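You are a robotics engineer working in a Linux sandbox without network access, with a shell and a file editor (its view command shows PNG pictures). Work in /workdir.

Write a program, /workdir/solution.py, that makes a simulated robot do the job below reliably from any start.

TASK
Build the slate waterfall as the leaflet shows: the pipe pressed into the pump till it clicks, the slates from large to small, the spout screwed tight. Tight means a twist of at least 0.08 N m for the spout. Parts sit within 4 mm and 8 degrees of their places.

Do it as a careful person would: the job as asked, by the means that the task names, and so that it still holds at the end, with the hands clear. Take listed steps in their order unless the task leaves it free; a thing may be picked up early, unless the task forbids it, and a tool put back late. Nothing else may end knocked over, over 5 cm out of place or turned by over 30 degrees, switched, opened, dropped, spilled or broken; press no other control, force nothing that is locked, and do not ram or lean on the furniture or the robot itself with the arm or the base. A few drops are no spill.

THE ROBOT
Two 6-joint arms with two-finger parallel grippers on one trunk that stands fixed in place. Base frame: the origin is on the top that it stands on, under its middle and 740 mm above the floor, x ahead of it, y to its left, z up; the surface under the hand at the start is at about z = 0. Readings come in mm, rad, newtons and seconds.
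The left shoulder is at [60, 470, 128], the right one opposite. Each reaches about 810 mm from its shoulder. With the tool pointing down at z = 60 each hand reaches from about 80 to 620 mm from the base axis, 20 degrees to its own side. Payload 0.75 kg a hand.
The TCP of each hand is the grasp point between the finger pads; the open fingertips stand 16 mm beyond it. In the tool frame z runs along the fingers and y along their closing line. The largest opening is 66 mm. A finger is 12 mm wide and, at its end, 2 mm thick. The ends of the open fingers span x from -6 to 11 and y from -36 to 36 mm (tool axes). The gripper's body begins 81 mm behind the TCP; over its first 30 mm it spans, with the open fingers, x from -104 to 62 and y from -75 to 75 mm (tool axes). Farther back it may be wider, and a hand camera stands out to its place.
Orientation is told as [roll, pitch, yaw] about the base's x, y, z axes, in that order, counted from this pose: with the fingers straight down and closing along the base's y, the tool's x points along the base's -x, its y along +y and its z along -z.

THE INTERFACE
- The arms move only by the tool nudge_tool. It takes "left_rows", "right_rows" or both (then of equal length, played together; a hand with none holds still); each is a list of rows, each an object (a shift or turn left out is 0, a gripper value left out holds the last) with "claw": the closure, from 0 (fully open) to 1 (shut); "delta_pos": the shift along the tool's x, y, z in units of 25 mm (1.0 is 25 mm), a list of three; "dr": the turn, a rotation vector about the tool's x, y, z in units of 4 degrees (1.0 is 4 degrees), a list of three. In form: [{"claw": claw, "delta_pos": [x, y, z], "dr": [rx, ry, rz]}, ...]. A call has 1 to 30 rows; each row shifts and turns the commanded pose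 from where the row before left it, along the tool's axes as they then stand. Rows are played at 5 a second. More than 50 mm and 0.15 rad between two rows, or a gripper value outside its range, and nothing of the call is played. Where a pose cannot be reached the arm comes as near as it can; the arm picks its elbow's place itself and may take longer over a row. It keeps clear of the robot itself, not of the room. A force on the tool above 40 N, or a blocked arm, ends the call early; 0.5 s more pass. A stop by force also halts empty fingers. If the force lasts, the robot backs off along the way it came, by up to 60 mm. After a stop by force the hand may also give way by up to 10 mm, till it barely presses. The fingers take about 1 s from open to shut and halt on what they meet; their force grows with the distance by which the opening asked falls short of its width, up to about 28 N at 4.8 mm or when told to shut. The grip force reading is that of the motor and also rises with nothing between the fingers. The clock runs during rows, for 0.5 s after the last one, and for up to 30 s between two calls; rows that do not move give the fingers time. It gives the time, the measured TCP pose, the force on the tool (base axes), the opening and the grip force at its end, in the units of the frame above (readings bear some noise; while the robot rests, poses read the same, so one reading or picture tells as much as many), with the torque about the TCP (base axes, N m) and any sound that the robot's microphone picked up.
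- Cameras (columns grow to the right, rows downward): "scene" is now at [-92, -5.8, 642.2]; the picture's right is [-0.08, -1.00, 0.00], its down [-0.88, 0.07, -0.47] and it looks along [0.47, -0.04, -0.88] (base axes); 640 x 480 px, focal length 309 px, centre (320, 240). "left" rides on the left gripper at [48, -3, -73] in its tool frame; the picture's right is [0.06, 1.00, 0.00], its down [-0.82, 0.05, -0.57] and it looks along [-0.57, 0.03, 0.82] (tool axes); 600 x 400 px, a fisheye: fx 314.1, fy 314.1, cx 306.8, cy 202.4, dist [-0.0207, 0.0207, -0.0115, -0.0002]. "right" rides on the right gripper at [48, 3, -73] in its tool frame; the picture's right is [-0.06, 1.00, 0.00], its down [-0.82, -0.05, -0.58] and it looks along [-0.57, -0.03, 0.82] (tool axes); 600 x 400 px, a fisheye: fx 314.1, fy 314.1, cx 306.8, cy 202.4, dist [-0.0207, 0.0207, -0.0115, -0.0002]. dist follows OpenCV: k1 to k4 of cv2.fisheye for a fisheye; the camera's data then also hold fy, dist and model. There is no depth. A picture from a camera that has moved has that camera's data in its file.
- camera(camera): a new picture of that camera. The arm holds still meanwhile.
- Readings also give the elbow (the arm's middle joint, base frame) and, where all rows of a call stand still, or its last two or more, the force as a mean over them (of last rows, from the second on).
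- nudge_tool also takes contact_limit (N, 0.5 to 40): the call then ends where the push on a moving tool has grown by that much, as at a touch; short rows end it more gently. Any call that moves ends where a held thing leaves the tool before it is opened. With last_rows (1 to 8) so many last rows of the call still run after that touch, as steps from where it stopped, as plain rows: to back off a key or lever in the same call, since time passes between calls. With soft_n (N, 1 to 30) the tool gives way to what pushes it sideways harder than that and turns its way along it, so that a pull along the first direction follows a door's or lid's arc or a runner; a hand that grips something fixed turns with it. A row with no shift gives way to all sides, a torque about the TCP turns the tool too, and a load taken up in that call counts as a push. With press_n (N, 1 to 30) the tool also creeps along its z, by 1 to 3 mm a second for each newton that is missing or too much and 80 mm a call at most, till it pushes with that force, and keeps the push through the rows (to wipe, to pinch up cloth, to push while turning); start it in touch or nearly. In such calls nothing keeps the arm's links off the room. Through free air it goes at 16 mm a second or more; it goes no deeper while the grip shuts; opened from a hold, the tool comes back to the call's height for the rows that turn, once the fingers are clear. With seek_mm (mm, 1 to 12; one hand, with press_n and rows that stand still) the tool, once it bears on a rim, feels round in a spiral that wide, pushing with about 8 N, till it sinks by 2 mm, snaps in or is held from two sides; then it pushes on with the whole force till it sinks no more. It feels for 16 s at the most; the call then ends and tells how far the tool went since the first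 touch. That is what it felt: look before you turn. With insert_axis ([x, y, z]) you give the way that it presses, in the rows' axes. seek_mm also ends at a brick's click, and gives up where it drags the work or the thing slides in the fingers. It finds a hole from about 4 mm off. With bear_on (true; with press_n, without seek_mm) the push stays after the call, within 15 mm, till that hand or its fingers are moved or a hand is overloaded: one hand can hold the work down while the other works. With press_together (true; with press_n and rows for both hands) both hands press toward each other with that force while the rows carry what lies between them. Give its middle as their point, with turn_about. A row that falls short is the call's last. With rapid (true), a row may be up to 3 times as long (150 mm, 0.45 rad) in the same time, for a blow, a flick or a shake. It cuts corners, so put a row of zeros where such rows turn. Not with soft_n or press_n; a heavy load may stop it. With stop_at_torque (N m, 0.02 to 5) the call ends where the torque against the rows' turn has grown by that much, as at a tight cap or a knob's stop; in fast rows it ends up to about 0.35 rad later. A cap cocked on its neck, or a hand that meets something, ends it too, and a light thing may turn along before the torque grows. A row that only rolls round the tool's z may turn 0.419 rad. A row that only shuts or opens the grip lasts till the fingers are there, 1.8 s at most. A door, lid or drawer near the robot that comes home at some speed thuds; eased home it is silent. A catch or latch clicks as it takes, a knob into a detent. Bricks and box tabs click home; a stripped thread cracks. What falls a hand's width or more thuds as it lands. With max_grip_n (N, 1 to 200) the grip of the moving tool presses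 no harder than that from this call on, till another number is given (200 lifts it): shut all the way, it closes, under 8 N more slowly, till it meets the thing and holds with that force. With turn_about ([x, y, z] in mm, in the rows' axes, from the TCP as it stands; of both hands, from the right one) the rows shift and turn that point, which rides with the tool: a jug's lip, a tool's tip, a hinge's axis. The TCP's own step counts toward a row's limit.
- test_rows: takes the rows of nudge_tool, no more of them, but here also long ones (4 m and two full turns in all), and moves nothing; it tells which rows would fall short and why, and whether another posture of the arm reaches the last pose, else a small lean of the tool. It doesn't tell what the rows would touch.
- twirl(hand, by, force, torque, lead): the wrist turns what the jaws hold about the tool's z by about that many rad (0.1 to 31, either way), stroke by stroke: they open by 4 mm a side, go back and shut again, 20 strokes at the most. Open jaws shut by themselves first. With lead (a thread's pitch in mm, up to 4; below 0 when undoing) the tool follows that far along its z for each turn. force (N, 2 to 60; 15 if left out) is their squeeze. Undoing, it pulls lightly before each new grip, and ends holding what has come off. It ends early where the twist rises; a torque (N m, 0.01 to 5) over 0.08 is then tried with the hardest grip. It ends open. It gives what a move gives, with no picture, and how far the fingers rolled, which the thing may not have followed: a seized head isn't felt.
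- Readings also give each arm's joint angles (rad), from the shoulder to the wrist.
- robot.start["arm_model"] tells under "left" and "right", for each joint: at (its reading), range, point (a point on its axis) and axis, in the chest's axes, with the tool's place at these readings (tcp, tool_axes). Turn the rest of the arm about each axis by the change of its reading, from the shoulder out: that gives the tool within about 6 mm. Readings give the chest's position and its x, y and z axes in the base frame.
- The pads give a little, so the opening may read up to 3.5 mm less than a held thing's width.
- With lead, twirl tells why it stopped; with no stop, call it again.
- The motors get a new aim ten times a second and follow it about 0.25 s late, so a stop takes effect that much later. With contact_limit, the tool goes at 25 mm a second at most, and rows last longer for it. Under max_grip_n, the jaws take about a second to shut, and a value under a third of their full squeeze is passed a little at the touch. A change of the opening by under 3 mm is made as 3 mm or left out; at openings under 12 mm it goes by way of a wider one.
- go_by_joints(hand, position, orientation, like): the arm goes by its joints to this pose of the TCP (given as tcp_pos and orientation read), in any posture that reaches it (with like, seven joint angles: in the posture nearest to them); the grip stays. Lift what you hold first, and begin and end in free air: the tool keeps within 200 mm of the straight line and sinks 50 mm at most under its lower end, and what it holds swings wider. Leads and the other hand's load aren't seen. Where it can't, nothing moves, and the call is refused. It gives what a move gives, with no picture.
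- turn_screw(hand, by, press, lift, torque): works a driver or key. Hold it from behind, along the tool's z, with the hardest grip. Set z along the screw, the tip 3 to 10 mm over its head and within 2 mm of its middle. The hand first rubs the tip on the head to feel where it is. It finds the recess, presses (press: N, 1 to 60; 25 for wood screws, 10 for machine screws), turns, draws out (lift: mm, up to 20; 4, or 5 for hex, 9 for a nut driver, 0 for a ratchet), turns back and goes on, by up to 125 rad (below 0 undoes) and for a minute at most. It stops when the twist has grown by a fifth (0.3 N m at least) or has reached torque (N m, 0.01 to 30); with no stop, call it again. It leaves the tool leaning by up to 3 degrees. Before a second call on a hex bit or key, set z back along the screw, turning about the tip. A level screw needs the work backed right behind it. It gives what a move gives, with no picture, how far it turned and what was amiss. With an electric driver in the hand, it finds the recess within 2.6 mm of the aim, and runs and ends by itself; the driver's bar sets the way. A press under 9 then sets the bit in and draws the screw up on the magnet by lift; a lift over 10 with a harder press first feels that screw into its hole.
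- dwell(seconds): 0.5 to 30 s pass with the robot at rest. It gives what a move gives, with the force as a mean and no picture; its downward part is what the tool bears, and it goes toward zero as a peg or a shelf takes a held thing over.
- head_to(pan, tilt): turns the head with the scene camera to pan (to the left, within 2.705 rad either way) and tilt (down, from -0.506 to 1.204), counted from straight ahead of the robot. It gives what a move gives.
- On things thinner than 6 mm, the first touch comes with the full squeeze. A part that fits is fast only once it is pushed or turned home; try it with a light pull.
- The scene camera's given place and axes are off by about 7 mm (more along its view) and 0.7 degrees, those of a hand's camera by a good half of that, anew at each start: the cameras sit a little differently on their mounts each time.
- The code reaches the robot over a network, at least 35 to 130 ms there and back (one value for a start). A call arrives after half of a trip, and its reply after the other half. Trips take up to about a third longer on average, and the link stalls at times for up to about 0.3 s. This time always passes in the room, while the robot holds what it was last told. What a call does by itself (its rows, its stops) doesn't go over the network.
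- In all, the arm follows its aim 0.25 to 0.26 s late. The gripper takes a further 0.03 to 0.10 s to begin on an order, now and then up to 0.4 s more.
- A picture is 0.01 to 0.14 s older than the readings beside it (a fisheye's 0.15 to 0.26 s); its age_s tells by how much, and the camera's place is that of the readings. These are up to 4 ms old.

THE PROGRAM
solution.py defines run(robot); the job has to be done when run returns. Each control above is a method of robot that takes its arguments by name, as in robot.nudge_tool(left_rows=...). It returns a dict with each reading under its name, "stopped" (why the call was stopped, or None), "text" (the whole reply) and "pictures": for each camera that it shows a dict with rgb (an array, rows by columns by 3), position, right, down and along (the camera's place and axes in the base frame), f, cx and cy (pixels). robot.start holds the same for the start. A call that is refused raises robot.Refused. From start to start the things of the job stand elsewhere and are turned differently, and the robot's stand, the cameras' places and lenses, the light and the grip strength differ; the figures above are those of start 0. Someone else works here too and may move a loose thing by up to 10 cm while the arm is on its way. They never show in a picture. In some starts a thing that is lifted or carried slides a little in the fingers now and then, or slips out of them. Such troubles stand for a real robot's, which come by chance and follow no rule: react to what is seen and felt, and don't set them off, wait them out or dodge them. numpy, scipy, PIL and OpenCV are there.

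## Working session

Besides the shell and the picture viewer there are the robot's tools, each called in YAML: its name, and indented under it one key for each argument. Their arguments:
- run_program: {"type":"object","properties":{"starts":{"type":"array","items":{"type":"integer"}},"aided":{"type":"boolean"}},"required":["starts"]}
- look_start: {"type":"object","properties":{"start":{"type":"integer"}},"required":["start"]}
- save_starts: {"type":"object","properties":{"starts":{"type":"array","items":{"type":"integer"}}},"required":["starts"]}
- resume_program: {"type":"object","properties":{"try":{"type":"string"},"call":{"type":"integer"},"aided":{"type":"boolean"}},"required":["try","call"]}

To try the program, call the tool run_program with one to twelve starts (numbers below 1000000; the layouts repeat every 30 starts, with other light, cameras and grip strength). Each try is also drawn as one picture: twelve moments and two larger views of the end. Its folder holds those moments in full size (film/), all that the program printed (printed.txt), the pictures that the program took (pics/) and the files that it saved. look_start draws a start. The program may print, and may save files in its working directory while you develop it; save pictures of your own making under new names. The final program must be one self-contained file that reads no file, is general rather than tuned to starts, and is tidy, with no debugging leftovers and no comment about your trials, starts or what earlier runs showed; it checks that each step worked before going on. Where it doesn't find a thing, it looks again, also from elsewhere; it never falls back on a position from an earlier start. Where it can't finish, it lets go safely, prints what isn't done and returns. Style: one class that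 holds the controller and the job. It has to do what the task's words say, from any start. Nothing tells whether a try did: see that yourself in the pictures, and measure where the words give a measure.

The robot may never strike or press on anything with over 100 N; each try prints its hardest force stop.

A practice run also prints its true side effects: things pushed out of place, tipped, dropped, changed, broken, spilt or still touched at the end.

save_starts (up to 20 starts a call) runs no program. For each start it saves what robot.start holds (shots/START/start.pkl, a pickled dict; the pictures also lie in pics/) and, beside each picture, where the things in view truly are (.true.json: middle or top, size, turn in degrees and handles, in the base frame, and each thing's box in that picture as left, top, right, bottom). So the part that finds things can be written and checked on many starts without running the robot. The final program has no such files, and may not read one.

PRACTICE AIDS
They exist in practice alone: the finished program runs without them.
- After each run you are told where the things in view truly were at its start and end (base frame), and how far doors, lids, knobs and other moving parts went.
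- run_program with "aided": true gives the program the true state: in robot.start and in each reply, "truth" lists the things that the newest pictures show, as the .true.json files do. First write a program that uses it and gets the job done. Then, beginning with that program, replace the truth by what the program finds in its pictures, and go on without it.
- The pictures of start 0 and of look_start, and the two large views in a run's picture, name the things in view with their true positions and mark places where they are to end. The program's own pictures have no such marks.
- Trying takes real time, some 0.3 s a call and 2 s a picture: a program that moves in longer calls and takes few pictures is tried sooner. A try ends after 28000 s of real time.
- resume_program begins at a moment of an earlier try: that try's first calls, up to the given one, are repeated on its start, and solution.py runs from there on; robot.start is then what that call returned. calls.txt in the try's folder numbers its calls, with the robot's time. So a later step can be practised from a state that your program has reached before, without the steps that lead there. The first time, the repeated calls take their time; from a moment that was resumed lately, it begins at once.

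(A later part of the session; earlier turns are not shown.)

run_program:
  starts: [300,301,302,303,304,305,306,307]

```text
start 300: the program ran to its end; ended at 1720 s after 1554 calls; force stops 0; side effects: none; picture: runs/071_start300/film.png
truly, at the start (base frame, mm): waterfall basin middle [178.0, 9.0, 28.0], turned 2.0 degrees; cordless pump middle [396.0, 75.0, 17.0], turned -100.0 degrees; filter jacket middle [35.0, 168.0, 13.0], turned -119.0 degrees; basin deck middle [334.0, 295.0, 11.0], turned -90.0 degrees; largest slate middle [189.0, -203.0, 5.0], turned -84.0 degrees; spacer middle [347.0, -129.0, 7.0], turned -92.0 degrees; large slate middle [414.0, -182.0, 5.0], turned -84.0 degrees; spacer middle [355.0, -453.0, 7.0], turned 47.0 degrees; middle slate middle [386.0, -47.0, 5.0], turned 47.0 degrees; spacer middle [357.0, -303.0, 7.0], turned -123.0 degrees; small slate middle [31.0, -131.0, 5.0], turned -117.0 degrees; spacer middle [438.0, -363.0, 7.0], turned -86.0 degrees; smallest slate middle [276.0, -313.0, 5.0], turned 160.0 degrees; plant cup middle [161.0, -342.0, 33.0], turned -166.0 degrees; plant cup middle [349.0, -509.0, 33.0], turned -8.0 degrees; riser pipe middle [158.0, 322.0, 84.0], turned -101.0 degrees
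truly, at the end (base frame, mm): waterfall basin middle [177.0, 10.0, 28.0], turned 2.0 degrees; basin deck middle [177.0, 10.0, 57.0], turned 2.0 degrees; largest slate middle [177.0, 10.0, 72.0], turned 2.0 degrees; spacer middle [177.0, 10.0, 108.0], turned -76.0 degrees; large slate middle [177.0, 10.0, 96.0], turned -119.0 degrees; middle slate middle [177.0, 10.0, 120.0], turned 121.0 degrees; spacer middle [177.0, 10.0, 84.0], turned 165.0 degrees; small slate middle [177.0, 10.0, 144.0], turned -158.0 degrees; spacer middle [177.0, 10.0, 156.0], turned -69.0 degrees; smallest slate middle [177.0, 10.0, 168.0], turned 92.0 degrees; plant cup middle [99.0, -38.0, 56.0], turned 124.0 degrees; plant cup middle [254.0, 58.0, 56.0], turned -159.0 degrees; riser pipe middle [177.0, 10.0, 105.0], turned 46.0 degrees; spout middle [177.0, 10.0, 189.0], turned 42.0 degrees; cottage middle [200.0, -685.0, 26.0], turned -90.0 degrees; rake head middle [55.0, 695.0, 22.0], turned -90.0 degrees
The waterfall is built.

start 301: the program ran to its end; ended at 2018 s after 1702 calls; force stops 0; side effects: none; picture: runs/071_start301/film.png
truly, at the start (base frame, mm): waterfall basin middle [310.0, 139.0, 28.0], turned -90.0 degrees; cordless pump middle [447.0, 311.0, 17.0], turned 174.0 degrees; filter jacket middle [196.0, 343.0, 13.0], turned -169.0 degrees; basin deck middle [438.0, 532.0, 11.0], turned 5.0 degrees; largest slate middle [104.0, 143.0, 5.0], turned -57.0 degrees; spacer middle [327.0, -284.0, 7.0], turned -16.0 degrees; large slate middle [550.0, -127.0, 5.0], turned -92.0 degrees; spacer middle [280.0, -36.0, 7.0], turned -157.0 degrees; middle slate middle [33.0, -156.0, 5.0], turned -132.0 degrees; spacer middle [461.0,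 141.0, 7.0], turned 38.0 degrees; small slate middle [450.0, -200.0, 5.0], turned 178.0 degrees; spacer middle [103.0, 35.0, 7.0], turned -63.0 degrees; smallest slate middle [454.0, 88.0, 5.0], turned -180.0 degrees; plant cup middle [352.0, -42.0, 33.0], turned -48.0 degrees; plant cup middle [500.0, -269.0, 33.0], turned 146.0 degrees; riser pipe middle [242.0, 485.0, 84.0], turned -124.0 degrees
truly, at the end (base frame, mm): waterfall basin middle [310.0, 139.0, 28.0], turned -91.0 degrees; basin deck middle [311.0, 140.0, 57.0], turned -90.0 degrees; largest slate middle [311.0, 139.0, 72.0], turned -90.0 degrees; large slate middle [311.0, 139.0, 96.0], turned 151.0 degrees; middle slate middle [311.0, 140.0, 120.0], turned 30.0 degrees; small slate middle [311.0, 139.0, 144.0], turned -71.0 degrees; spacer middle [311.0, 139.0, 156.0], turned 11.0 degrees; smallest slate middle [311.0, 139.0, 168.0], turned 179.0 degrees; plant cup middle [265.0, 218.0, 56.0], turned -34.0 degrees; plant cup middle [356.0, 62.0, 56.0], turned 164.0 degrees; spout middle [310.0, 139.0, 189.0], turned -92.0 degrees; wiper head middle [55.0, 835.0, 23.0], turned -90.0 degrees; garden base middle [305.0, -680.0, 12.0], turned -90.0 degrees; cottage middle [250.0, -485.0, 26.0], turned -90.0 degrees; pipe holder middle [242.0, 485.0, 15.0], turned -124.0 degrees; brush head middle [5.0, 895.0, 20.0], turned -90.0 degrees
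The waterfall is built.

start 302: the program ran to its end; ended at 1767 s after 1576 calls; force stops 0; side effects: none; picture: runs/071_start302/film.png
truly, at the start (base frame, mm): waterfall basin middle [286.0, 12.0, 28.0], turned -85.0 degrees; cordless pump middle [442.0, 16.0, 17.0], turned 48.0 degrees; filter jacket middle [112.0, 22.0, 13.0], turned 101.0 degrees; basin deck middle [373.0, 255.0, 11.0], turned -94.0 degrees; largest slate middle [240.0, -215.0, 5.0], turned -90.0 degrees; spacer middle [506.0, -321.0, 7.0], turned -64.0 degrees; large slate middle [459.0, -503.0, 5.0], turned -24.0 degrees; spacer middle [46.0, -291.0, 7.0], turned 81.0 degrees; middle slate middle [45.0, -136.0, 5.0], turned 86.0 degrees; spacer middle [171.0, -325.0, 7.0], turned -16.0 degrees; small slate middle [431.0, -348.0, 5.0], turned 8.0 degrees; spacer middle [357.0, -202.0, 7.0], turned -127.0 degrees; smallest slate middle [437.0, -157.0, 5.0], turned 172.0 degrees; plant cup middle [436.0, -257.0, 33.0], turned -176.0 degrees; plant cup middle [556.0, -411.0, 33.0], turned 120.0 degrees; riser pipe middle [214.0, 358.0, 84.0], turned -60.0 degrees
truly, at the end (base frame, mm): waterfall basin middle [286.0, 13.0, 28.0], turned -85.0 degrees; basin deck middle [286.0, 13.0, 57.0], turned -85.0 degrees; largest slate middle [286.0, 13.0, 72.0], turned -87.0 degrees; large slate middle [286.0, 13.0, 96.0], turned 153.0 degrees; middle slate middle [286.0, 13.0, 120.0], turned 32.0 degrees; spacer middle [286.0, 14.0, 156.0], turned 105.0 degrees; small slate middle [286.0, 14.0, 144.0], turned 112.0 degrees; smallest slate middle [286.0, 13.0, 168.0], turned -177.0 degrees; plant cup middle [339.0, -61.0, 56.0], turned -113.0 degrees; plant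 cup middle [234.0, 86.0, 56.0], turned -142.0 degrees; spout middle [286.0, 13.0, 189.0], turned 71.0 degrees; wiper head middle [55.0, 635.0, 23.0], turned -90.0 degrees; rake head middle [105.0, 695.0, 22.0], turned -90.0 degrees; brush head middle [5.0, 695.0, 20.0], turned -90.0 degrees; cottage middle [250.0, -685.0, 26.0], turned -90.0 degrees; cottage roof middle [250.0, -590.0, 16.0], turned -90.0 degrees
The waterfall is built.

start 303: the program ran to its end; ended at 1842 s after 1409 calls; force stops 0; side effects: none; picture: runs/071_start303/film.png
truly, at the start (base frame, mm): waterfall basin middle [328.0, -9.0, 28.0], turned -89.0 degrees; cordless pump middle [119.0, 15.0, 17.0], turned -95.0 degrees; filter jacket middle [169.0, 91.0, 13.0], turned 152.0 degrees; basin deck middle [446.0, 365.0, 11.0], turned 157.0 degrees; largest slate middle [237.0, -225.0, 5.0], turned -70.0 degrees; spacer middle [508.0, -404.0, 7.0], turned -177.0 degrees; large slate middle [398.0, -248.0, 5.0], turned 154.0 degrees; spacer middle [375.0, -339.0, 7.0], turned -177.0 degrees; middle slate middle [617.0, -306.0, 5.0], turned 30.0 degrees; spacer middle [407.0, -164.0, 7.0], turned 41.0 degrees; small slate middle [275.0, -405.0, 5.0], turned 129.0 degrees; spacer middle [430.0, -537.0, 7.0], turned 161.0 degrees; smallest slate middle [65.0, -144.0, 5.0], turned 93.0 degrees; plant cup middle [453.0, -109.0, 33.0], turned -84.0 degrees; plant cup middle [110.0, -353.0, 33.0], turned -129.0 degrees; riser pipe middle [264.0, 284.0, 84.0], turned -118.0 degrees
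truly, at the end (base frame, mm): waterfall basin middle [328.0, -9.0, 28.0], turned -89.0 degrees; basin deck middle [329.0, -8.0, 57.0], turned 91.0 degrees; largest slate middle [329.0, -8.0, 72.0], turned -89.0 degrees; spacer middle [328.0, -9.0, 132.0], turned -114.0 degrees; large slate middle [329.0, -9.0, 96.0], turned -30.0 degrees; spacer middle [328.0, -9.0, 108.0], turned -85.0 degrees; middle slate middle [329.0, -9.0, 120.0], turned 31.0 degrees; spacer middle [328.0, -9.0, 84.0], turned 29.0 degrees; small slate middle [329.0, -9.0, 144.0], turned -69.0 degrees; spacer middle [329.0, -9.0, 156.0], turned -2.0 degrees; smallest slate middle [329.0, -9.0, 168.0], turned 1.0 degrees; plant cup middle [281.0, 69.0, 56.0], turned -155.0 degrees; plant cup middle [376.0, -86.0, 56.0], turned 111.0 degrees; riser pipe middle [328.0, -9.0, 105.0], turned 76.0 degrees; spout middle [328.0, -9.0, 189.0], turned -91.0 degrees; wiper head middle [55.0, 635.0, 23.0], turned -90.0 degrees
The waterfall is built.

start 304: the program ran to its end; ended at 1937 s after 1615 calls; force stops 0; side effects: none; picture: runs/071_start304/film.png
truly, at the start (base frame, mm): waterfall basin middle [327.0, -47.0, 28.0], turned -180.0 degrees; cordless pump middle [373.0, 103.0, 17.0], turned 180.0 degrees; filter jacket middle [44.0, 266.0, 13.0], turned -48.0 degrees; basin deck middle [402.0, 277.0, 11.0], turned 93.0 degrees; largest slate middle [264.0, -266.0, 5.0], turned -102.0 degrees; spacer middle [452.0, -161.0, 7.0], turned -16.0 degrees; large slate middle [161.0, -125.0, 5.0], turned 98.0 degrees; spacer middle [180.0, -322.0, 7.0], turned 118.0 degrees; middle slate middle [23.0, -155.0, 5.0], turned 67.0 degrees; spacer middle [245.0,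 -415.0, 7.0], turned 65.0 degrees; small slate middle [588.0, -348.0, 5.0], turned 40.0 degrees; spacer middle [445.0, -376.0, 7.0], turned 26.0 degrees; smallest slate middle [421.0, -304.0, 5.0], turned -140.0 degrees; plant cup middle [372.0, -187.0, 33.0], turned -172.0 degrees; plant cup middle [534.0, -237.0, 33.0], turned -16.0 degrees; riser pipe middle [274.0, 248.0, 84.0], turned -101.0 degrees
truly, at the end (base frame, mm): waterfall basin middle [327.0, -47.0, 28.0], turned -180.0 degrees; basin deck middle [328.0, -46.0, 57.0], turned -180.0 degrees; largest slate middle [328.0, -46.0, 72.0], turned -180.0 degrees; large slate middle [328.0, -46.0, 96.0], turned -119.0 degrees; middle slate middle [328.0, -46.0, 120.0], turned 120.0 degrees; small slate middle [328.0, -46.0, 144.0], turned 20.0 degrees; smallest slate middle [327.0, -47.0, 168.0], turned 94.0 degrees; plant cup middle [405.0, 0.0, 56.0], turned -170.0 degrees; plant cup middle [250.0, -93.0, 56.0], turned -1.0 degrees; spout middle [327.0, -47.0, 189.0], turned 84.0 degrees; tamper head middle [155.0, 635.0, 21.0], turned -90.0 degrees; wiper head middle [55.0, 635.0, 23.0], turned -90.0 degrees; rake head middle [105.0, 695.0, 22.0], turned -90.0 degrees; spade head middle [205.0, 695.0, 26.0], turned -90.0 degrees; brush head middle [5.0, 695.0, 20.0], turned -90.0 degrees; cottage middle [250.0, -685.0, 26.0], turned -90.0 degrees
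The waterfall is built.

start 305: the program ran to its end; ended at 2093 s after 2333 calls; force stops 0; side effects: none; picture: runs/071_start305/film.png
truly, at the start (base frame, mm): waterfall basin middle [316.0, 134.0, 28.0], turned -85.0 degrees; cordless pump middle [453.0, 51.0, 17.0], turned -42.0 degrees; filter jacket middle [75.0, 139.0, 13.0], turned -122.0 degrees; basin deck middle [428.0, 460.0, 11.0], turned -104.0 degrees; largest slate middle [280.0, -186.0, 5.0], turned -66.0 degrees; spacer middle [621.0, -236.0, 7.0], turned -149.0 degrees; large slate middle [127.0, 44.0, 5.0], turned -172.0 degrees; spacer middle [447.0, -91.0, 7.0], turned 29.0 degrees; middle slate middle [400.0, -194.0, 5.0], turned -124.0 degrees; spacer middle [614.0, -349.0, 7.0], turned -157.0 degrees; small slate middle [68.0, -314.0, 5.0], turned 108.0 degrees; spacer middle [541.0, -209.0, 7.0], turned -17.0 degrees; smallest slate middle [372.0, -348.0, 5.0], turned -173.0 degrees; plant cup middle [198.0, -313.0, 33.0], turned 149.0 degrees; plant cup middle [443.0, -316.0, 33.0], turned 4.0 degrees; riser pipe middle [281.0, 443.0, 84.0], turned -92.0 degrees
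truly, at the end (base frame, mm): waterfall basin middle [317.0, 134.0, 28.0], turned -85.0 degrees; cordless pump middle [125.0, 251.0, 16.0], turned -90.0 degrees; filter jacket middle [75.0, 139.0, 13.0], turned -122.0 degrees; basin deck middle [428.0, 460.0, 11.0], turned -104.0 degrees; largest slate middle [280.0, -186.0, 5.0], turned -66.0 degrees; spacer middle [621.0, -236.0, 7.0], turned -149.0 degrees; large slate middle [127.0, 44.0, 5.0], turned -172.0 degrees; spacer middle [447.0, -91.0, 7.0], turned 29.0 degrees; middle slate middle [400.0, -194.0, 5.0], turned -124.0 degrees; spacer middle [614.0, -349.0, 7.0], turned -157.0 degrees; small slate middle [68.0, -314.0, 5.0], turned 108.0 degrees; spacer middle [541.0, -209.0, 7.0], turned -17.0 degrees; smallest slate middle [372.0, -348.0, 5.0], turned -173.0 degrees; plant cup middle [198.0, -313.0, 33.0], turned 149.0 degrees; plant cup middle [443.0, -316.0, 33.0], turned 4.0 degrees; riser pipe middle [281.0, 443.0, 84.0], turned -92.0 degrees
the pump doesn't go into its place
not done: pump
not done: jacket
not done: pipe
not done: deck
not done: cup
not done: cup
not done: largest slate
not done: spacer
not done: large slate
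not done: spacer
not done: middle slate
not done: spacer
not done: small slate
not done: spacer
not done: smallest slate
not done: spout

start 306: the program ran to its end; ended at 2431 s after 2408 calls; force stops 0; side effects: none; picture: runs/071_start306/film.png
truly, at the start (base frame, mm): waterfall basin middle [335.0, 201.0, 28.0], turned -73.0 degrees; cordless pump middle [190.0, 378.0, 17.0], turned -64.0 degrees; filter jacket middle [87.0, 600.0, 13.0], turned -141.0 degrees; basin deck middle [417.0, 512.0, 11.0], turned 85.0 degrees; largest slate middle [105.0, 161.0, 5.0], turned -65.0 degrees; spacer middle [344.0, -140.0, 7.0], turned -102.0 degrees; large slate middle [100.0, 14.0, 5.0], turned 93.0 degrees; spacer middle [472.0, 114.0, 7.0], turned 3.0 degrees; middle slate middle [429.0, -35.0, 5.0], turned -144.0 degrees; spacer middle [478.0, -145.0, 7.0], turned -100.0 degrees; small slate middle [551.0, -65.0, 5.0], turned -38.0 degrees; spacer middle [419.0, -204.0, 7.0], turned -157.0 degrees; smallest slate middle [383.0, -304.0, 5.0], turned 95.0 degrees; plant cup middle [544.0, -215.0, 33.0], turned 129.0 degrees; plant cup middle [343.0, -68.0, 33.0], turned -87.0 degrees; riser pipe middle [279.0, 533.0, 84.0], turned -126.0 degrees
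truly, at the end (base frame, mm): waterfall basin middle [335.0, 200.0, 28.0], turned -73.0 degrees; basin deck middle [336.0, 201.0, 57.0], turned -73.0 degrees; largest slate middle [336.0, 201.0, 72.0], turned -73.0 degrees; large slate middle [336.0, 202.0, 96.0], turned 166.0 degrees; spacer middle [337.0, 202.0, 156.0], turned 155.0 degrees; middle slate middle [337.0, 202.0, 120.0], turned -132.0 degrees; small slate middle [337.0, 202.0, 144.0], turned 126.0 degrees; smallest slate middle [337.0, 202.0, 168.0], turned -164.0 degrees; plant cup middle [270.0, 261.0, 56.0], turned -138.0 degrees; plant cup middle [403.0, 139.0, 56.0], turned 35.0 degrees; spout middle [337.0, 202.0, 189.0], turned -115.0 degrees; wiper head middle [55.0, 835.0, 23.0], turned -90.0 degrees; garden base middle [305.0, -680.0, 12.0], turned -90.0 degrees; pipe holder middle [279.0, 533.0, 15.0], turned -126.0 degrees; cottage middle [250.0, -485.0, 26.0], turned -90.0 degrees; rake head middle [105.0, 895.0, 22.0], turned -90.0 degrees
The waterfall is built.

start 307: the program ran to its end; ended at 2341 s after 2054 calls; force stops 0; side effects: none; picture: runs/071_start307/film.png
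truly, at the start (base frame, mm): waterfall basin middle [217.0, 177.0, 28.0], turned 157.0 degrees; cordless pump middle [190.0, 352.0, 17.0], turned 34.0 degrees; filter jacket middle [115.0, 629.0, 13.0], turned 165.0 degrees; basin deck middle [385.0, 487.0, 11.0], turned -97.0 degrees; largest slate middle [445.0, -78.0, 5.0], turned 65.0 degrees; spacer middle [557.0, -51.0, 7.0], turned -167.0 degrees; large slate middle [415.0, 220.0, 5.0], turned 120.0 degrees; spacer middle [515.0, -206.0, 7.0], turned 134.0 degrees; middle slate middle [163.0, -271.0, 5.0], turned -135.0 degrees; spacer middle [404.0, 106.0, 7.0], turned -127.0 degrees; small slate middle [629.0, -117.0, 5.0], turned 20.0 degrees; spacer middle [653.0, -40.0, 7.0], turned 140.0 degrees; smallest slate middle [292.0, -163.0, 5.0], turned 9.0 degrees; plant cup middle [292.0, -231.0, 33.0], turned 88.0 degrees; plant cup middle [461.0, 54.0, 33.0], turned 174.0 degrees; riser pipe middle [204.0, 520.0, 84.0], turned -69.0 degrees
truly, at the end (base frame, mm): waterfall basin middle [218.0, 177.0, 28.0], turned 157.0 degrees; basin deck middle [217.0, 178.0, 57.0], turned 157.0 degrees; largest slate middle [218.0, 177.0, 72.0], turned -23.0 degrees; large slate middle [218.0, 177.0, 96.0], turned 36.0 degrees; middle slate middle [218.0, 177.0, 120.0], turned -84.0 degrees; small slate middle [218.0, 178.0, 144.0], turned 176.0 degrees; smallest slate middle [218.0, 178.0, 168.0], turned -116.0 degrees; plant cup middle [307.0, 189.0, 56.0], turned -131.0 degrees; plant cup middle [128.0, 166.0, 56.0], turned -133.0 degrees; spout middle [218.0, 177.0, 189.0], turned -146.0 degrees; wiper head middle [55.0, 835.0, 23.0], turned -90.0 degrees; pipe holder middle [203.0, 515.0, 15.0], turned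 -69.0 degrees; garden base middle [305.0, -680.0, 12.0], turned -90.0 degrees; cottage middle [250.0, -485.0, 26.0], turned -90.0 degrees; rake head middle [105.0, 895.0, 22.0], turned -90.0 degrees; brush head middle [5.0, 895.0, 20.0], turned -90.0 degrees
The waterfall is built.
```

View /workdir/runs/071_start305/film.png

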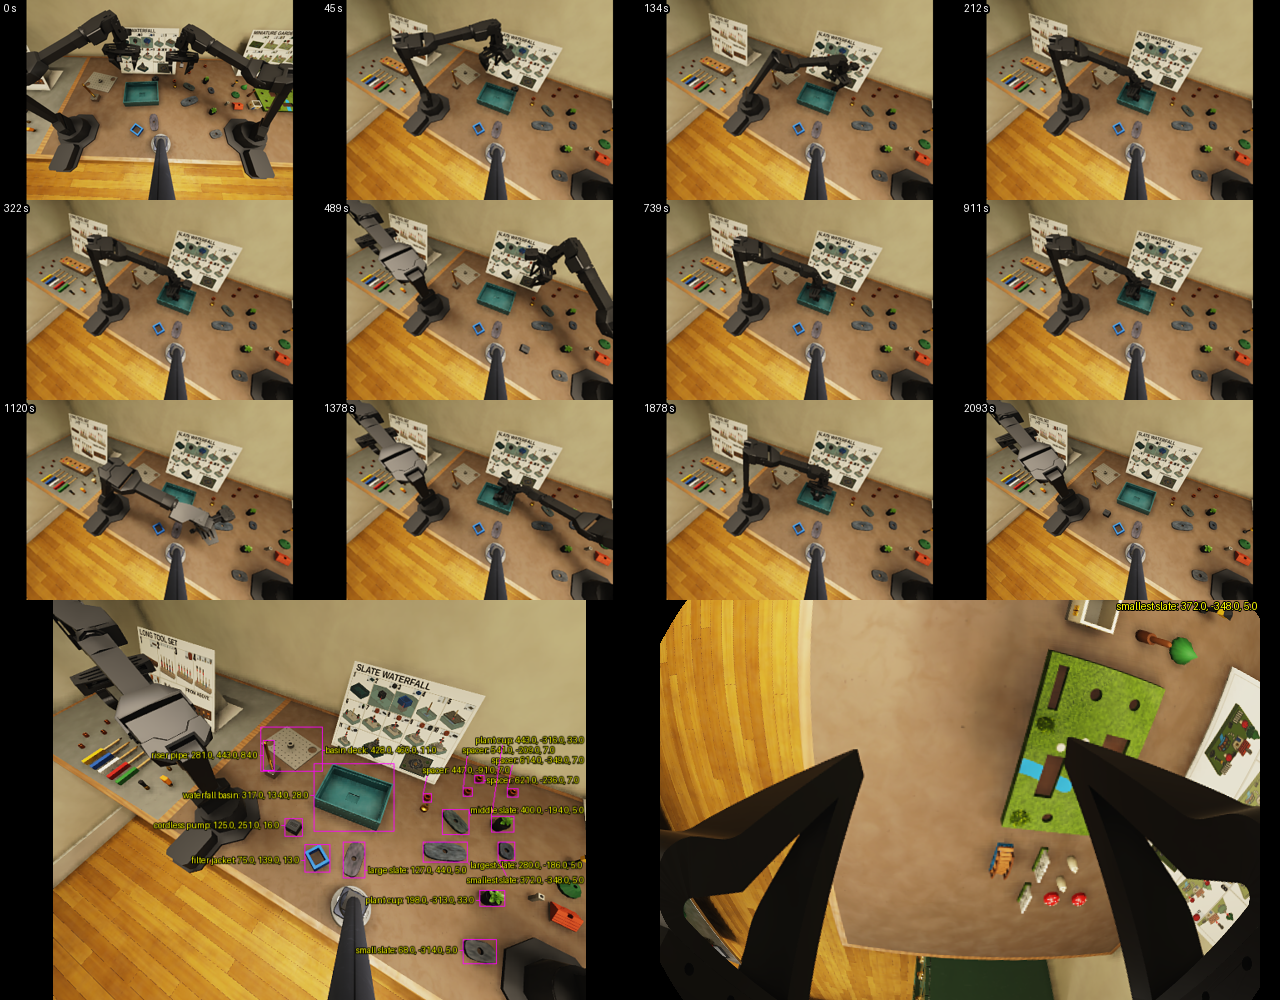

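```bash
cd /workdir; ls runs/071_start305 | head; ls runs/071_start305/pics | wc -l; sed -n 60,200p dev/hook.py
```

```text
calls.txt
film
film.png
pics
printed.txt
solution.py
182
            raise
        finally: LOG.depth -= 1
        if after: say(name, "->", after(self, r, *a, **k))
        return r
    setattr(Builder, name, g)
def tr(thing):
    T = [t for t in LOG.truth if norm(thing.pose[:2, 3] - t["centre"][:2]) < 20]
    return "".join(" true %s %s y%.0f" % (t["name"], t["centre"], t["yaw"]) for t in T[:1])
def flush_later(s, r, *a): return flush(s, None)
def plan_text(s, p, *a, **k): return p and "%s lean %d w %d cost %.1f from %s to %s" % (p.hand, p.grip.lean, p.grip.width, p.cost, pp(p.start), p.end is not None and pp(p.end))
trace("survey", None, lambda s, r: "leaflets " + str([l.pose[:2, 3] for l in s.leaflets]) + " " + " ".join("%s(%.0f,%.0f)%.2f" % (t.kind.split()[0], *t.pose[:2, 3], t.score) for t in s.loose))
trace("confirm", None, lambda s, r, h, t: "%s %s %s %s %.2f #%d" % (r, h, t.kind, pp(t.pose), t.score, len(LOG.fits) - 1) + tr(t))
trace("inspect", None, lambda s, r, h: h + " basin " + pp(s.basin.pose) + tr(s.basin))
def checkpoint(s, name):
    d = {k: v for k, v in s.__dict__.items() if k not in ("robot", "overviews")}
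    class P(pickle.Pickler):
        def persistent_id(_, o):
            if isinstance(o, Record) and hasattr(o, "tones"): return "view"
            if isinstance(o, Record) and hasattr(o, "entry"): return "step%d" % [id(x) for x in STEPS].index(id(o))
    with open("ck_%s_%d.pkl" % (name, LOG.calls), "wb") as f: P(f).dump(d)
def restore(robot, blob):
    import io, base64, zlib
    class U(pickle.Unpickler):
        def persistent_load(_, p): return None if p == "view" else STEPS[int(p[4:])]
    s = Builder.__new__(Builder); s.__dict__.update(U(io.BytesIO(zlib.decompress(base64.b64decode(blob)))).load()); s.robot = robot; s.overviews = []; s.__dict__.setdefault("regions", dict.fromkeys(KIT, TABLE)); LOG.job = s
    return s
_comp = Builder.complete
def complete(s, st):
    if LOG.t > TMAX: raise Abort("too long")
    if not s.setbacks: checkpoint(s, "%02d" % [id(x) for x in STEPS].index(id(st)))
    say("install ======== " + st.kind); return _comp(s, st)
Builder.complete = complete
TMAX = 4500
_tight = Builder.tighten
def tighten(s, t):
    checkpoint(s, "tight"); return _tight(s, t)
Builder.tighten = tighten
_rec = Builder.recover
def recover(s):
    LOG.rec = getattr(LOG, "rec", 0) + (LOG.depth > 0 or bool(s.setbacks))
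    if LOG.rec > MAXREC: raise Abort("too many recoveries")
    return _rec(s)
MAXREC = 8
Builder.recover = recover
trace("plan_direct", None, None) ; trace("plan_relay", None, plan_text)
trace("pick", lambda s, t, p, *a: t.kind + " " + plan_text(s, p), lambda s, r, t, p, *a: "width %.1f" % s.arms[p.hand].opening)
trace("measure", None, lambda s, r, v, t: "%s seen %s #%d sup %.2f rel %s" % (t.kind, t.seen, LOG.best.n, LOG.best.support, pp(inverse(s.basin.pose) @ t.pose)))
trace("withdraw"); trace("align"); trace("give_up", lambda s, h: h); trace("drag", lambda s, t, p: t.kind + " " + plan_text(s, p), flush_later); trace("complete"); trace("begin"); trace("plan_regrip", None, plan_text); trace("review", None, lambda s, r, t: r and "FAULT " + r); trace("turn_back", lambda s, t: pp(t.pose), flush_later); trace("tighten", None, lambda s, r, t: s.tight)
trace("press_home", None, lambda s, r, h: s.clicked); trace("put_down", lambda s, h, p: pp(p)); trace("place", lambda s, h, st: h); trace("recover", lambda s: ""); trace("fetch")
_steer = Builder.steer
STEPLOG = []
def steer(s, h, pose, point=(0, 0, 0), *aa, **k):
    a = s.arms[h]; rec = dict(t=LOG.t, hand=h, aim0=a.aim.copy(), q0=a.q.copy(), wanted=s.joints_for(h, pose), held=a.held and a.held.kind, trim=a.trim.copy())
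    r = _steer(s, h, pose, point, *aa, **k); rec.update(aim=a.aim.copy(), q=a.q.copy(), miss=r, force=a.force); LOG.steps.append(rec); STEPLOG.append("%.0f:%.1f,%.1f,%.1f|%.0f" % (apply(pose, point)[2], *r, s.arms[h].force[2])); return r
Builder.steer = steer
def flush(s, r, *a, **k):
    t = " ".join(STEPLOG if len(STEPLOG) < 14 else STEPLOG[2:9] + [".."] + STEPLOG[-5:]); STEPLOG.clear(); return ("CONTACT " if r else "") + t
trace("lower", None, flush); trace("ease_in", None, lambda s, r, h, *a: str(r) + pp(s.held_pose(h)))
trace("stroke", None, lambda s, r, *a: STEPLOG.clear() or " ".join("%.0f" % (100 * x) for x in r))
def _enter_text(s, r, *a):
    t = "%s after %d steps: " % (r, len(STEPLOG)) + " ".join(STEPLOG[-14:]); STEPLOG.clear(); return t
trace("enter", None, _enter_text)
trace("insert", None, lambda s, r, h, st, g: "%s rel %s" % (r, pp(inverse(g) @ s.held_pose(h))))
def _hold_text(s, r, h, *a, **k):
    d = inverse(LOG.before) @ s.arms[h].held.pose
    return ("ASKEW " if s.arms[h].held.askew else "") + "#%d sup %.2f moved %s %s at %s w%.1f" % (len(LOG.fits) - 1, s.arms[h].held.support or 0, d[:3, 3], np.degrees(to_rotvec(d[:3, :3])), pp(s.held_pose(h)), s.arms[h].opening)
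_ch = Builder.check_hold
def check_hold(s, h, *a, **k):
    LOG.before = s.arms[h].held.pose; return _ch(s, h, *a, **k)
Builder.check_hold = check_hold
trace("check_hold", None, _hold_text)
_bf = Builder.best_fit
def best_fit(s, *a):
    LOG.prev = getattr(LOG, "best", None); LOG.best = _bf(s, *a); return LOG.best
Builder.best_fit = best_fit
_sc = Builder.sight_closely
def sight_closely(s, v, t):
    p = t.pose
    try: _sc(s, v, t)
    finally:
        d = inverse(p) @ t.pose
        say("closely", t.kind, "joint #%d %.2f alone #%d %.2f" % (LOG.prev.n, LOG.prev.matches[-1].agree.mean(), LOG.best.n, LOG.best.support), "ALONE" if t.pose is LOG.best.pose else "", "moved", d[:3, 3], np.degrees(to_rotvec(d[:3, :3])))
Builder.sight_closely = sight_closely
_sf = Builder.sight_foot
def sight_foot(s, h, e):
    p = s.arms[h].held.pose; _sf(s, h, e); d = inverse(p) @ s.arms[h].held.pose
    say("foot", flush(s, None), "excess %.1f #%d %.2f" % (e, LOG.best.n, LOG.best.support), "moved", d[:3, 3], np.degrees(to_rotvec(d[:3, :3])))
Builder.sight_foot = sight_foot
_so = Builder.set_opening
def set_opening(s, h, w, **k):
    if STEPLOG: say("steps", flush(s, None))
    return _so(s, h, w, **k)
Builder.set_opening = set_opening
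_adjust = adjust
def adjust(S, c):
    r = _adjust(S, c); LOG.rms = r; return r
_cal = Builder.calibrate
def calibrate(s, h):
    had = bool(s.arms[h].sightings); _cal(s, h)
    if not had: say("calibrated", h, np.round(LOG.rms, 2).tolist(), np.degrees(s.arms[h].calibration[:6]), s.arms[h].calibration[6:9])
Builder.calibrate = calibrate
_run = run
def run(robot):
    t0 = time.process_time()
    try: _run(Spy(robot))
    except (Exception, Abort) as e: print(repr(e) if isinstance(e, (RuntimeError, Abort)) else traceback.format_exc()[-700:])
    pickle.dump((LOG.fits, LOG.images), open("fits.pkl", "wb")); pickle.dump(LOG.steps, open("steps.pkl", "wb")); open("log.txt", "w").write("\n".join(LINES) + "\n"); print("rec", getattr(LOG, "rec", 0), "tests", getattr(LOG, "tests", 0), "END t=%.0f cpu=%.0f pics=%d mem=%d" % (LOG.t, time.process_time() - t0, LOG.pics, __import__("resource").getrusage(0).ru_maxrss // 1000))
```

```bash
cd /workdir; cp solution.py final_071.py; sed -i 's/^MAXREC = 8/MAXREC = 5/' dev/hook.py; ./build.sh; cat src/c_parts.py
```

```text
# ---------------------------------------------------------------- the kit
# A part's frame has its origin under its middle and x along its length.

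def level(outline, z):
    return np.c_[outline, np.broadcast_to(z, len(outline))]


def make_shape(size, colour, patch, edges, profile=(), middle=None, tint=None, matt=True, shade=(-2, 2), details=(),
               leafy=False, rough=0.0):
    """`colour` is the part's redness and blueness beside the table's, and `shade` the range of its brightness.
    `patch` holds points of that colour; the fringe round the part holds points that lack it.
    `details` are edges that show only from close by. The symmetry is the number of yaws at which it looks the same."""
    outline = circle(size[0] + 16, count=12) if profile else loop(rectangle(size[0] + 14, size[1] + 14), 0)[::4, :2]
    return Record(size=size, colours=np.float32(colour).reshape(-1, 2), shade=shade, patch=patch,
                  fringe=level(outline, patch[:, 2].mean()), edges=np.vstack(edges), details=details, rough=rough,
                  profile=profile, round=bool(profile), symmetry=24 if profile else 2, lay=np.eye(4),
                  middle=size[2] if middle is None else middle, tint=None if tint is None else np.array(tint),
                  matt=matt, leafy=leafy)


def make_fallen(shape, height, slope=0.0, edges=(), profile=(), patch=None, symmetry=1):
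    """A round part as it lies on its side, with its middle at this height and x toward its top.
    More of its edges and profile may show then."""
    lay = make_pose(height * UP, turn(1, math.pi / 2 - slope)) @ upright(0, 0, -shape.size[2] / 2)
    fallen = make_shape(shape.size[::-1], shape.colours, apply(lay, shape.patch) if patch is None else patch,
                        [shape.edges, *edges], middle=height, matt=False, leafy=shape.leafy, rough=shape.rough)
    fallen.lay, fallen.profile, fallen.symmetry = lay, [*shape.profile, *profile], symmetry
    return fallen


def frame_points(length, width, z):
    return loop(rectangle(length, width), z)[::3, :3]


def make_slate(length, width, colour):
    patch = level(np.vstack([oval(length * share, width * share)[::6] for share in (0.5, 0.8)]), 10)
    return make_shape((length, width, 10), colour, patch,
                      [loop(oval(length - 1.5, width - 1), 9.5, rough=0.8), hole(circle(13.6), 9.3)], shade=(-1.1, 0.6))


def make_pipe(lowest, middle, foot=(), rough=0.0):
    """The pipe as it shows above the height `lowest`."""
    joints = np.linspace(lowest, 146, 5)
    profile = [(5.85, low, 5.85, high) for low, high in zip(joints, joints[1:])] + [(3.8, 149, 3.8, 157)]
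    return make_shape((12, 12, 158), (0.23, -0.53), level(np.zeros((12, 2)), np.linspace(65, 150, 12)),
                      [loop(circle(6.6), 157.8, rough=0.4), *foot], profile, middle, matt=False, rough=rough)


def make_spacer(*bore):
    patch = np.vstack([level(circle(19, count=8), z) for z in (8, 14)])
    return make_shape((24, 24, 14), [(0.36, -0.22), (0.24, -0.45)], patch,
                      [loop(circle(23.8), 14), *bore, loop(circle(24), 0, -1, rough=0.7)], [(12, 0, 12, 14)])


def make_leaflet():
    """Its origin is the middle of the sheet's foot; the sheet leans back toward x."""
    edges = loop(rectangle(303, 426) + (151.5, 0), 0, rough=2.5)
    edges[:, :12] = (edges[:, :12].reshape(-1, 4, 3) @ LEAFLET_TILT.T * [[1], [1], [1], [0]]).reshape(-1, 12)
    patch, fringe = ((frame_points(303 + extra, 426 + extra, 0) + (151.5, 0, 0)) @ LEAFLET_TILT.T
                     for extra in (-14, 40))
    shape = make_shape((100, 100, 263), (-0.18, 0.23), patch, [edges], middle=0, shade=(0.25, 2))
    shape.fringe = fringe
    return shape


LEAFLET_TILT = turn(1, math.radians(-60))
LEAFLET_CORNERS = np.array([(x, y, z) for x, z in ((8, 15), (152, 263), (152, 0)) for y in (-215, 215)])
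SLATES = ("largest slate", "large slate", "middle slate", "small slate", "smallest slate")
SLATE_COLOURS = ((-0.26, 0.32), (-0.14, 0.34), (-0.28, 0.22), (-0.2, 0.26), (-0.24, 0.32))
CUP_HOLES = ((78, 46), (-78, -46))
DECK_DOTS = [(x, y) for x in range(-90, 91, 20) for y in range(-60, 61, 20)
             if norm(np.array([(0, 0), *CUP_HOLES]) - (x, y)).min() > 25]
SHAPES = {
    "leaflet": make_leaflet(),
    "basin": make_shape((220, 160, 56), (-0.7, 0.28), frame_points(205, 145, 50),
                        [box_edges(220, 160, 56), hole(rectangle(210, 150), 56)], tint=(-1, 0.6, 0.4)),
    "pump": make_shape((40, 32, 34), (-0.18, 0.23), frame_points(30, 22, 34),
                       [box_edges(40, 32, 34), hole(circle(13), 34)], shade=(-1.6, 0.3)),
    "jacket": make_shape((58, 50, 26), (-0.76, 0.6), frame_points(50, 42, 26),
                         [box_edges(58, 50, 26), hole(rectangle(42, 34), 26)]),
    "pipe": make_pipe(30, 12),
    "held pipe": make_pipe(3, 43, [loop(circle(11.7), 2, -1)] * 2, rough=0.5),
    "built pipe": make_pipe(18, 0),
    "stand": make_shape((44, 44, 30), (-0.16, 0.14), frame_points(32, 32, 30), [box_edges(44, 44, 30)],
                        matt=False),
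    "deck": make_shape((208, 148, 21), (-0.16, 0.14), np.vstack([frame_points(90, 70, 6), frame_points(192, 132, 6)]),
                       [loop(rectangle(208, 148), 6), loop(circle(27.2), 21.2), hole(circle(13.3), 21.4),
                        *(hole(circle(35, centre), 6) for centre in CUP_HOLES)], middle=6, shade=(-0.4, 0.9),
                       details=[hole(circle(4, dot), 6)[::3] for dot in DECK_DOTS]),
    "cup": make_shape((38, 38, 66), (-0.58, -0.8), level(np.vstack([circle(10, count=6), circle(22, count=12)]), 52),
                      [loop(circle(38), 38), hole(circle(34.5), 38), loop(circle(28), 0, -1, rough=0.5)],
                      [(14, 0, 17, 25), (19, 29, 19, 37)], middle=37, matt=False, leafy=True),
    "spacer": make_spacer(hole(circle(14.4), 14)),
    "held spacer": make_spacer(),
    "spout": make_shape((25, 25, 29), (0.14, -0.55), level(circle(16, count=12), 13),
                        [loop(circle(14), 29), hole(circle(7.5), 29), loop(circle(25), 11.5, rough=0.4),
                         loop(circle(25), 0, -1, rough=0.7)], [(12.5, 0, 12.5, 11.5)], middle=20, matt=False),
    **{name: make_slate(124 - 18 * rank, 56 - 4 * rank, SLATE_COLOURS[rank]) for rank, name in enumerate(SLATES)},
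}
FALLEN = {"fallen pipe": make_fallen(SHAPES["held pipe"], 6, patch=frame_points(140, 7, 6)),
          "fallen cup": make_fallen(SHAPES["cup"], 19), "tipped cup": make_fallen(SHAPES["cup"], 20, slope=0.19),
          "fallen spacer": make_fallen(SHAPES["spacer"], 12, edges=[loop(circle(14.4)[::-1], 0, -1)], symmetry=2),
          "fallen spout": make_fallen(SHAPES["spout"], 12.5, profile=[(6.3, 16, 5, 23)])}
SHAPES.update(FALLEN)
KIT = {"pump": 1, "jacket": 1, "pipe": 1, "deck": 1, "cup": 2, "spacer": 4, "spout": 1,
       **{name: 1 for name in SLATES}}


def make_step(kind, z, entry, guide, xy=(0, 0), yaw=0, proud=0.0):
    """A part's place in the basin's frame, the height at which it meets its guide, and that guide.
    The hand lowers it to `rest`; it sinks, or is pressed or screwed down, for the last `proud` mm."""
    return Record(kind=kind, place=upright(*xy, z, math.radians(yaw)), entry=entry, guide=guide, rest=z + proud)


PIPE_FOOT = 26
PIPE_SHOULDER = PIPE_FOOT + 148
PIPE_TOP = PIPE_FOOT + 158
STEPS = [make_step("pump", 6, 12, "basin"), make_step("jacket", 12, 40, "pump"),
         make_step("pipe", PIPE_FOOT, 40, "pump", proud=1.2), make_step("deck", 46, PIPE_SHOULDER, "pipe"),
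         *(make_step("cup", 23, 52, "deck", xy, proud=10) for xy in CUP_HOLES),
         *(step for rank, yaw in enumerate((0, 60, 120, 20)) for step in (
             make_step(SLATES[rank], 67 + 24 * rank, PIPE_SHOULDER, "pipe", yaw=yaw),
             make_step("spacer", 77 + 24 * rank, PIPE_SHOULDER, "pipe"))),
         make_step(SLATES[4], 163, PIPE_SHOULDER, "pipe", yaw=90), make_step("spout", 173, PIPE_TOP, "pipe", proud=7)]
INTO_STAND = make_step("pipe", 5, 30, "stand")


def make_hold(tip, depth, ways, squeeze=200, leans=(24, 30, 38, 18, 10, 0, 46, -12, -24)):
    """How a part is gripped: the fingertips' height above its foot, how far up the pads it is held, the force,
    and the hand's leans. Each of the `ways` is the hand's heading (degrees from the part's length), the width
    between the fingers, and perhaps the x and y at which they grip, if not at the part's middle."""
    return Record(tip=tip, depth=depth, ways=ways, squeeze=squeeze, leans=leans)


HOLDS = {"pump": make_hold(14, 9, [(0, 32), (90, 40)]), "jacket": make_hold(7, 9, [(0, 50)], squeeze=9),
         "pipe": make_hold(31, 12, [(0, 12)], leans=(41,)),
         "stud": make_hold(150.5, 4, [(0, 8)], leans=(0, 10, 18, 26, 34, -12)),
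         "deck": make_hold(9, 6, [(heading, 28) for heading in range(0, 180, 15)], leans=(41,)),
         "cup": make_hold(22, 10.5, [(0, 38)], squeeze=15), "spacer": make_hold(2.5, 6, [(0, 24)]),
         "spout": make_hold(1.5, 5, [(0, 25)]),
         **{name: make_hold(1.5, 4.5, [(0, SHAPES[name].size[1])]) for name in SLATES},
         **{name: make_hold(tip, depth, [(heading, SHAPES[name].size[1], x) for heading in (0, 180)], squeeze,
                            leans=(-44, -38, -24, 0, 24, 38, 46))
            for name, tip, depth, x, squeeze in zip(FALLEN, (0.8, 8.5, 9.5, 4.7, 5.5), (3.5, 10.5, 10.5, 6, 5),
                                                    (-36, 0, 0, 2.5, -6), (200, 15, 15, 200, 200))}}
# Holds that only do for moving a part out of a tight spot: the jacket by a wall, a slate askew or by its hole.
ASKEW = ([(12, 60)], [(20, 59)], [(30, 59)], [(25, 52), (45, 58)], [(35, 46), (65, 51), (90, 52)])
MAKESHIFTS = {"jacket": make_hold(11, 9, [(0, 8, 0, 21), (0, 8, 0, -21), (90, 8, 25, 0), (90, 8, -25, 0)], squeeze=9),
              **{name: make_hold(1.5, 4.5, [(side * heading, width) for heading, width in ways for side in (1, -1)])
                 for name, ways in zip(SLATES, ASKEW)}}
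HOOK = make_hold(6.3, 6, [(heading, 0) for heading in range(0, 180, 15)], leans=(38, 30, 46))


def make_grip(hold, lean, heading, width, x=0, y=0):
    """One way to hold a part; its pose is the tool's in the part's frame."""
    slant = math.radians(lean)
    axes = tool_axes(math.radians(heading), slant)
    height = hold.tip + hold.depth * math.cos(slant) + max(5.5 * math.sin(slant), -3.5 * math.sin(slant))
    return Record(pose=make_pose((x, y, height) - axes @ (2.5, 0, 16 - hold.depth), axes), lean=lean,
                  squeeze=hold.squeeze, width=width, cost=abs(lean - hold.leans[0]) / 40 + math.hypot(x, y) / 25)


def righted(kind, grip):
    """The same grip in the frame that the part has when it stands upright."""
    return Record(**{**vars(grip), "pose": inverse(SHAPES[kind].lay) @ grip.pose})


def standing(kind):
    return kind.split()[-1] if kind in FALLEN else kind


def stances(kind, pose):
    """The poses in which a part looks the same."""
    return [pose @ upright(0, 0, 0, yaw) for yaw in np.linspace(0, 2 * math.pi, SHAPES[kind].symmetry, endpoint=False)]


def nearest_stance(kind, pose, like):
    return min(stances(kind, pose), key=lambda stance: abs(wrap(yaw_of(stance) - yaw_of(like))))
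```

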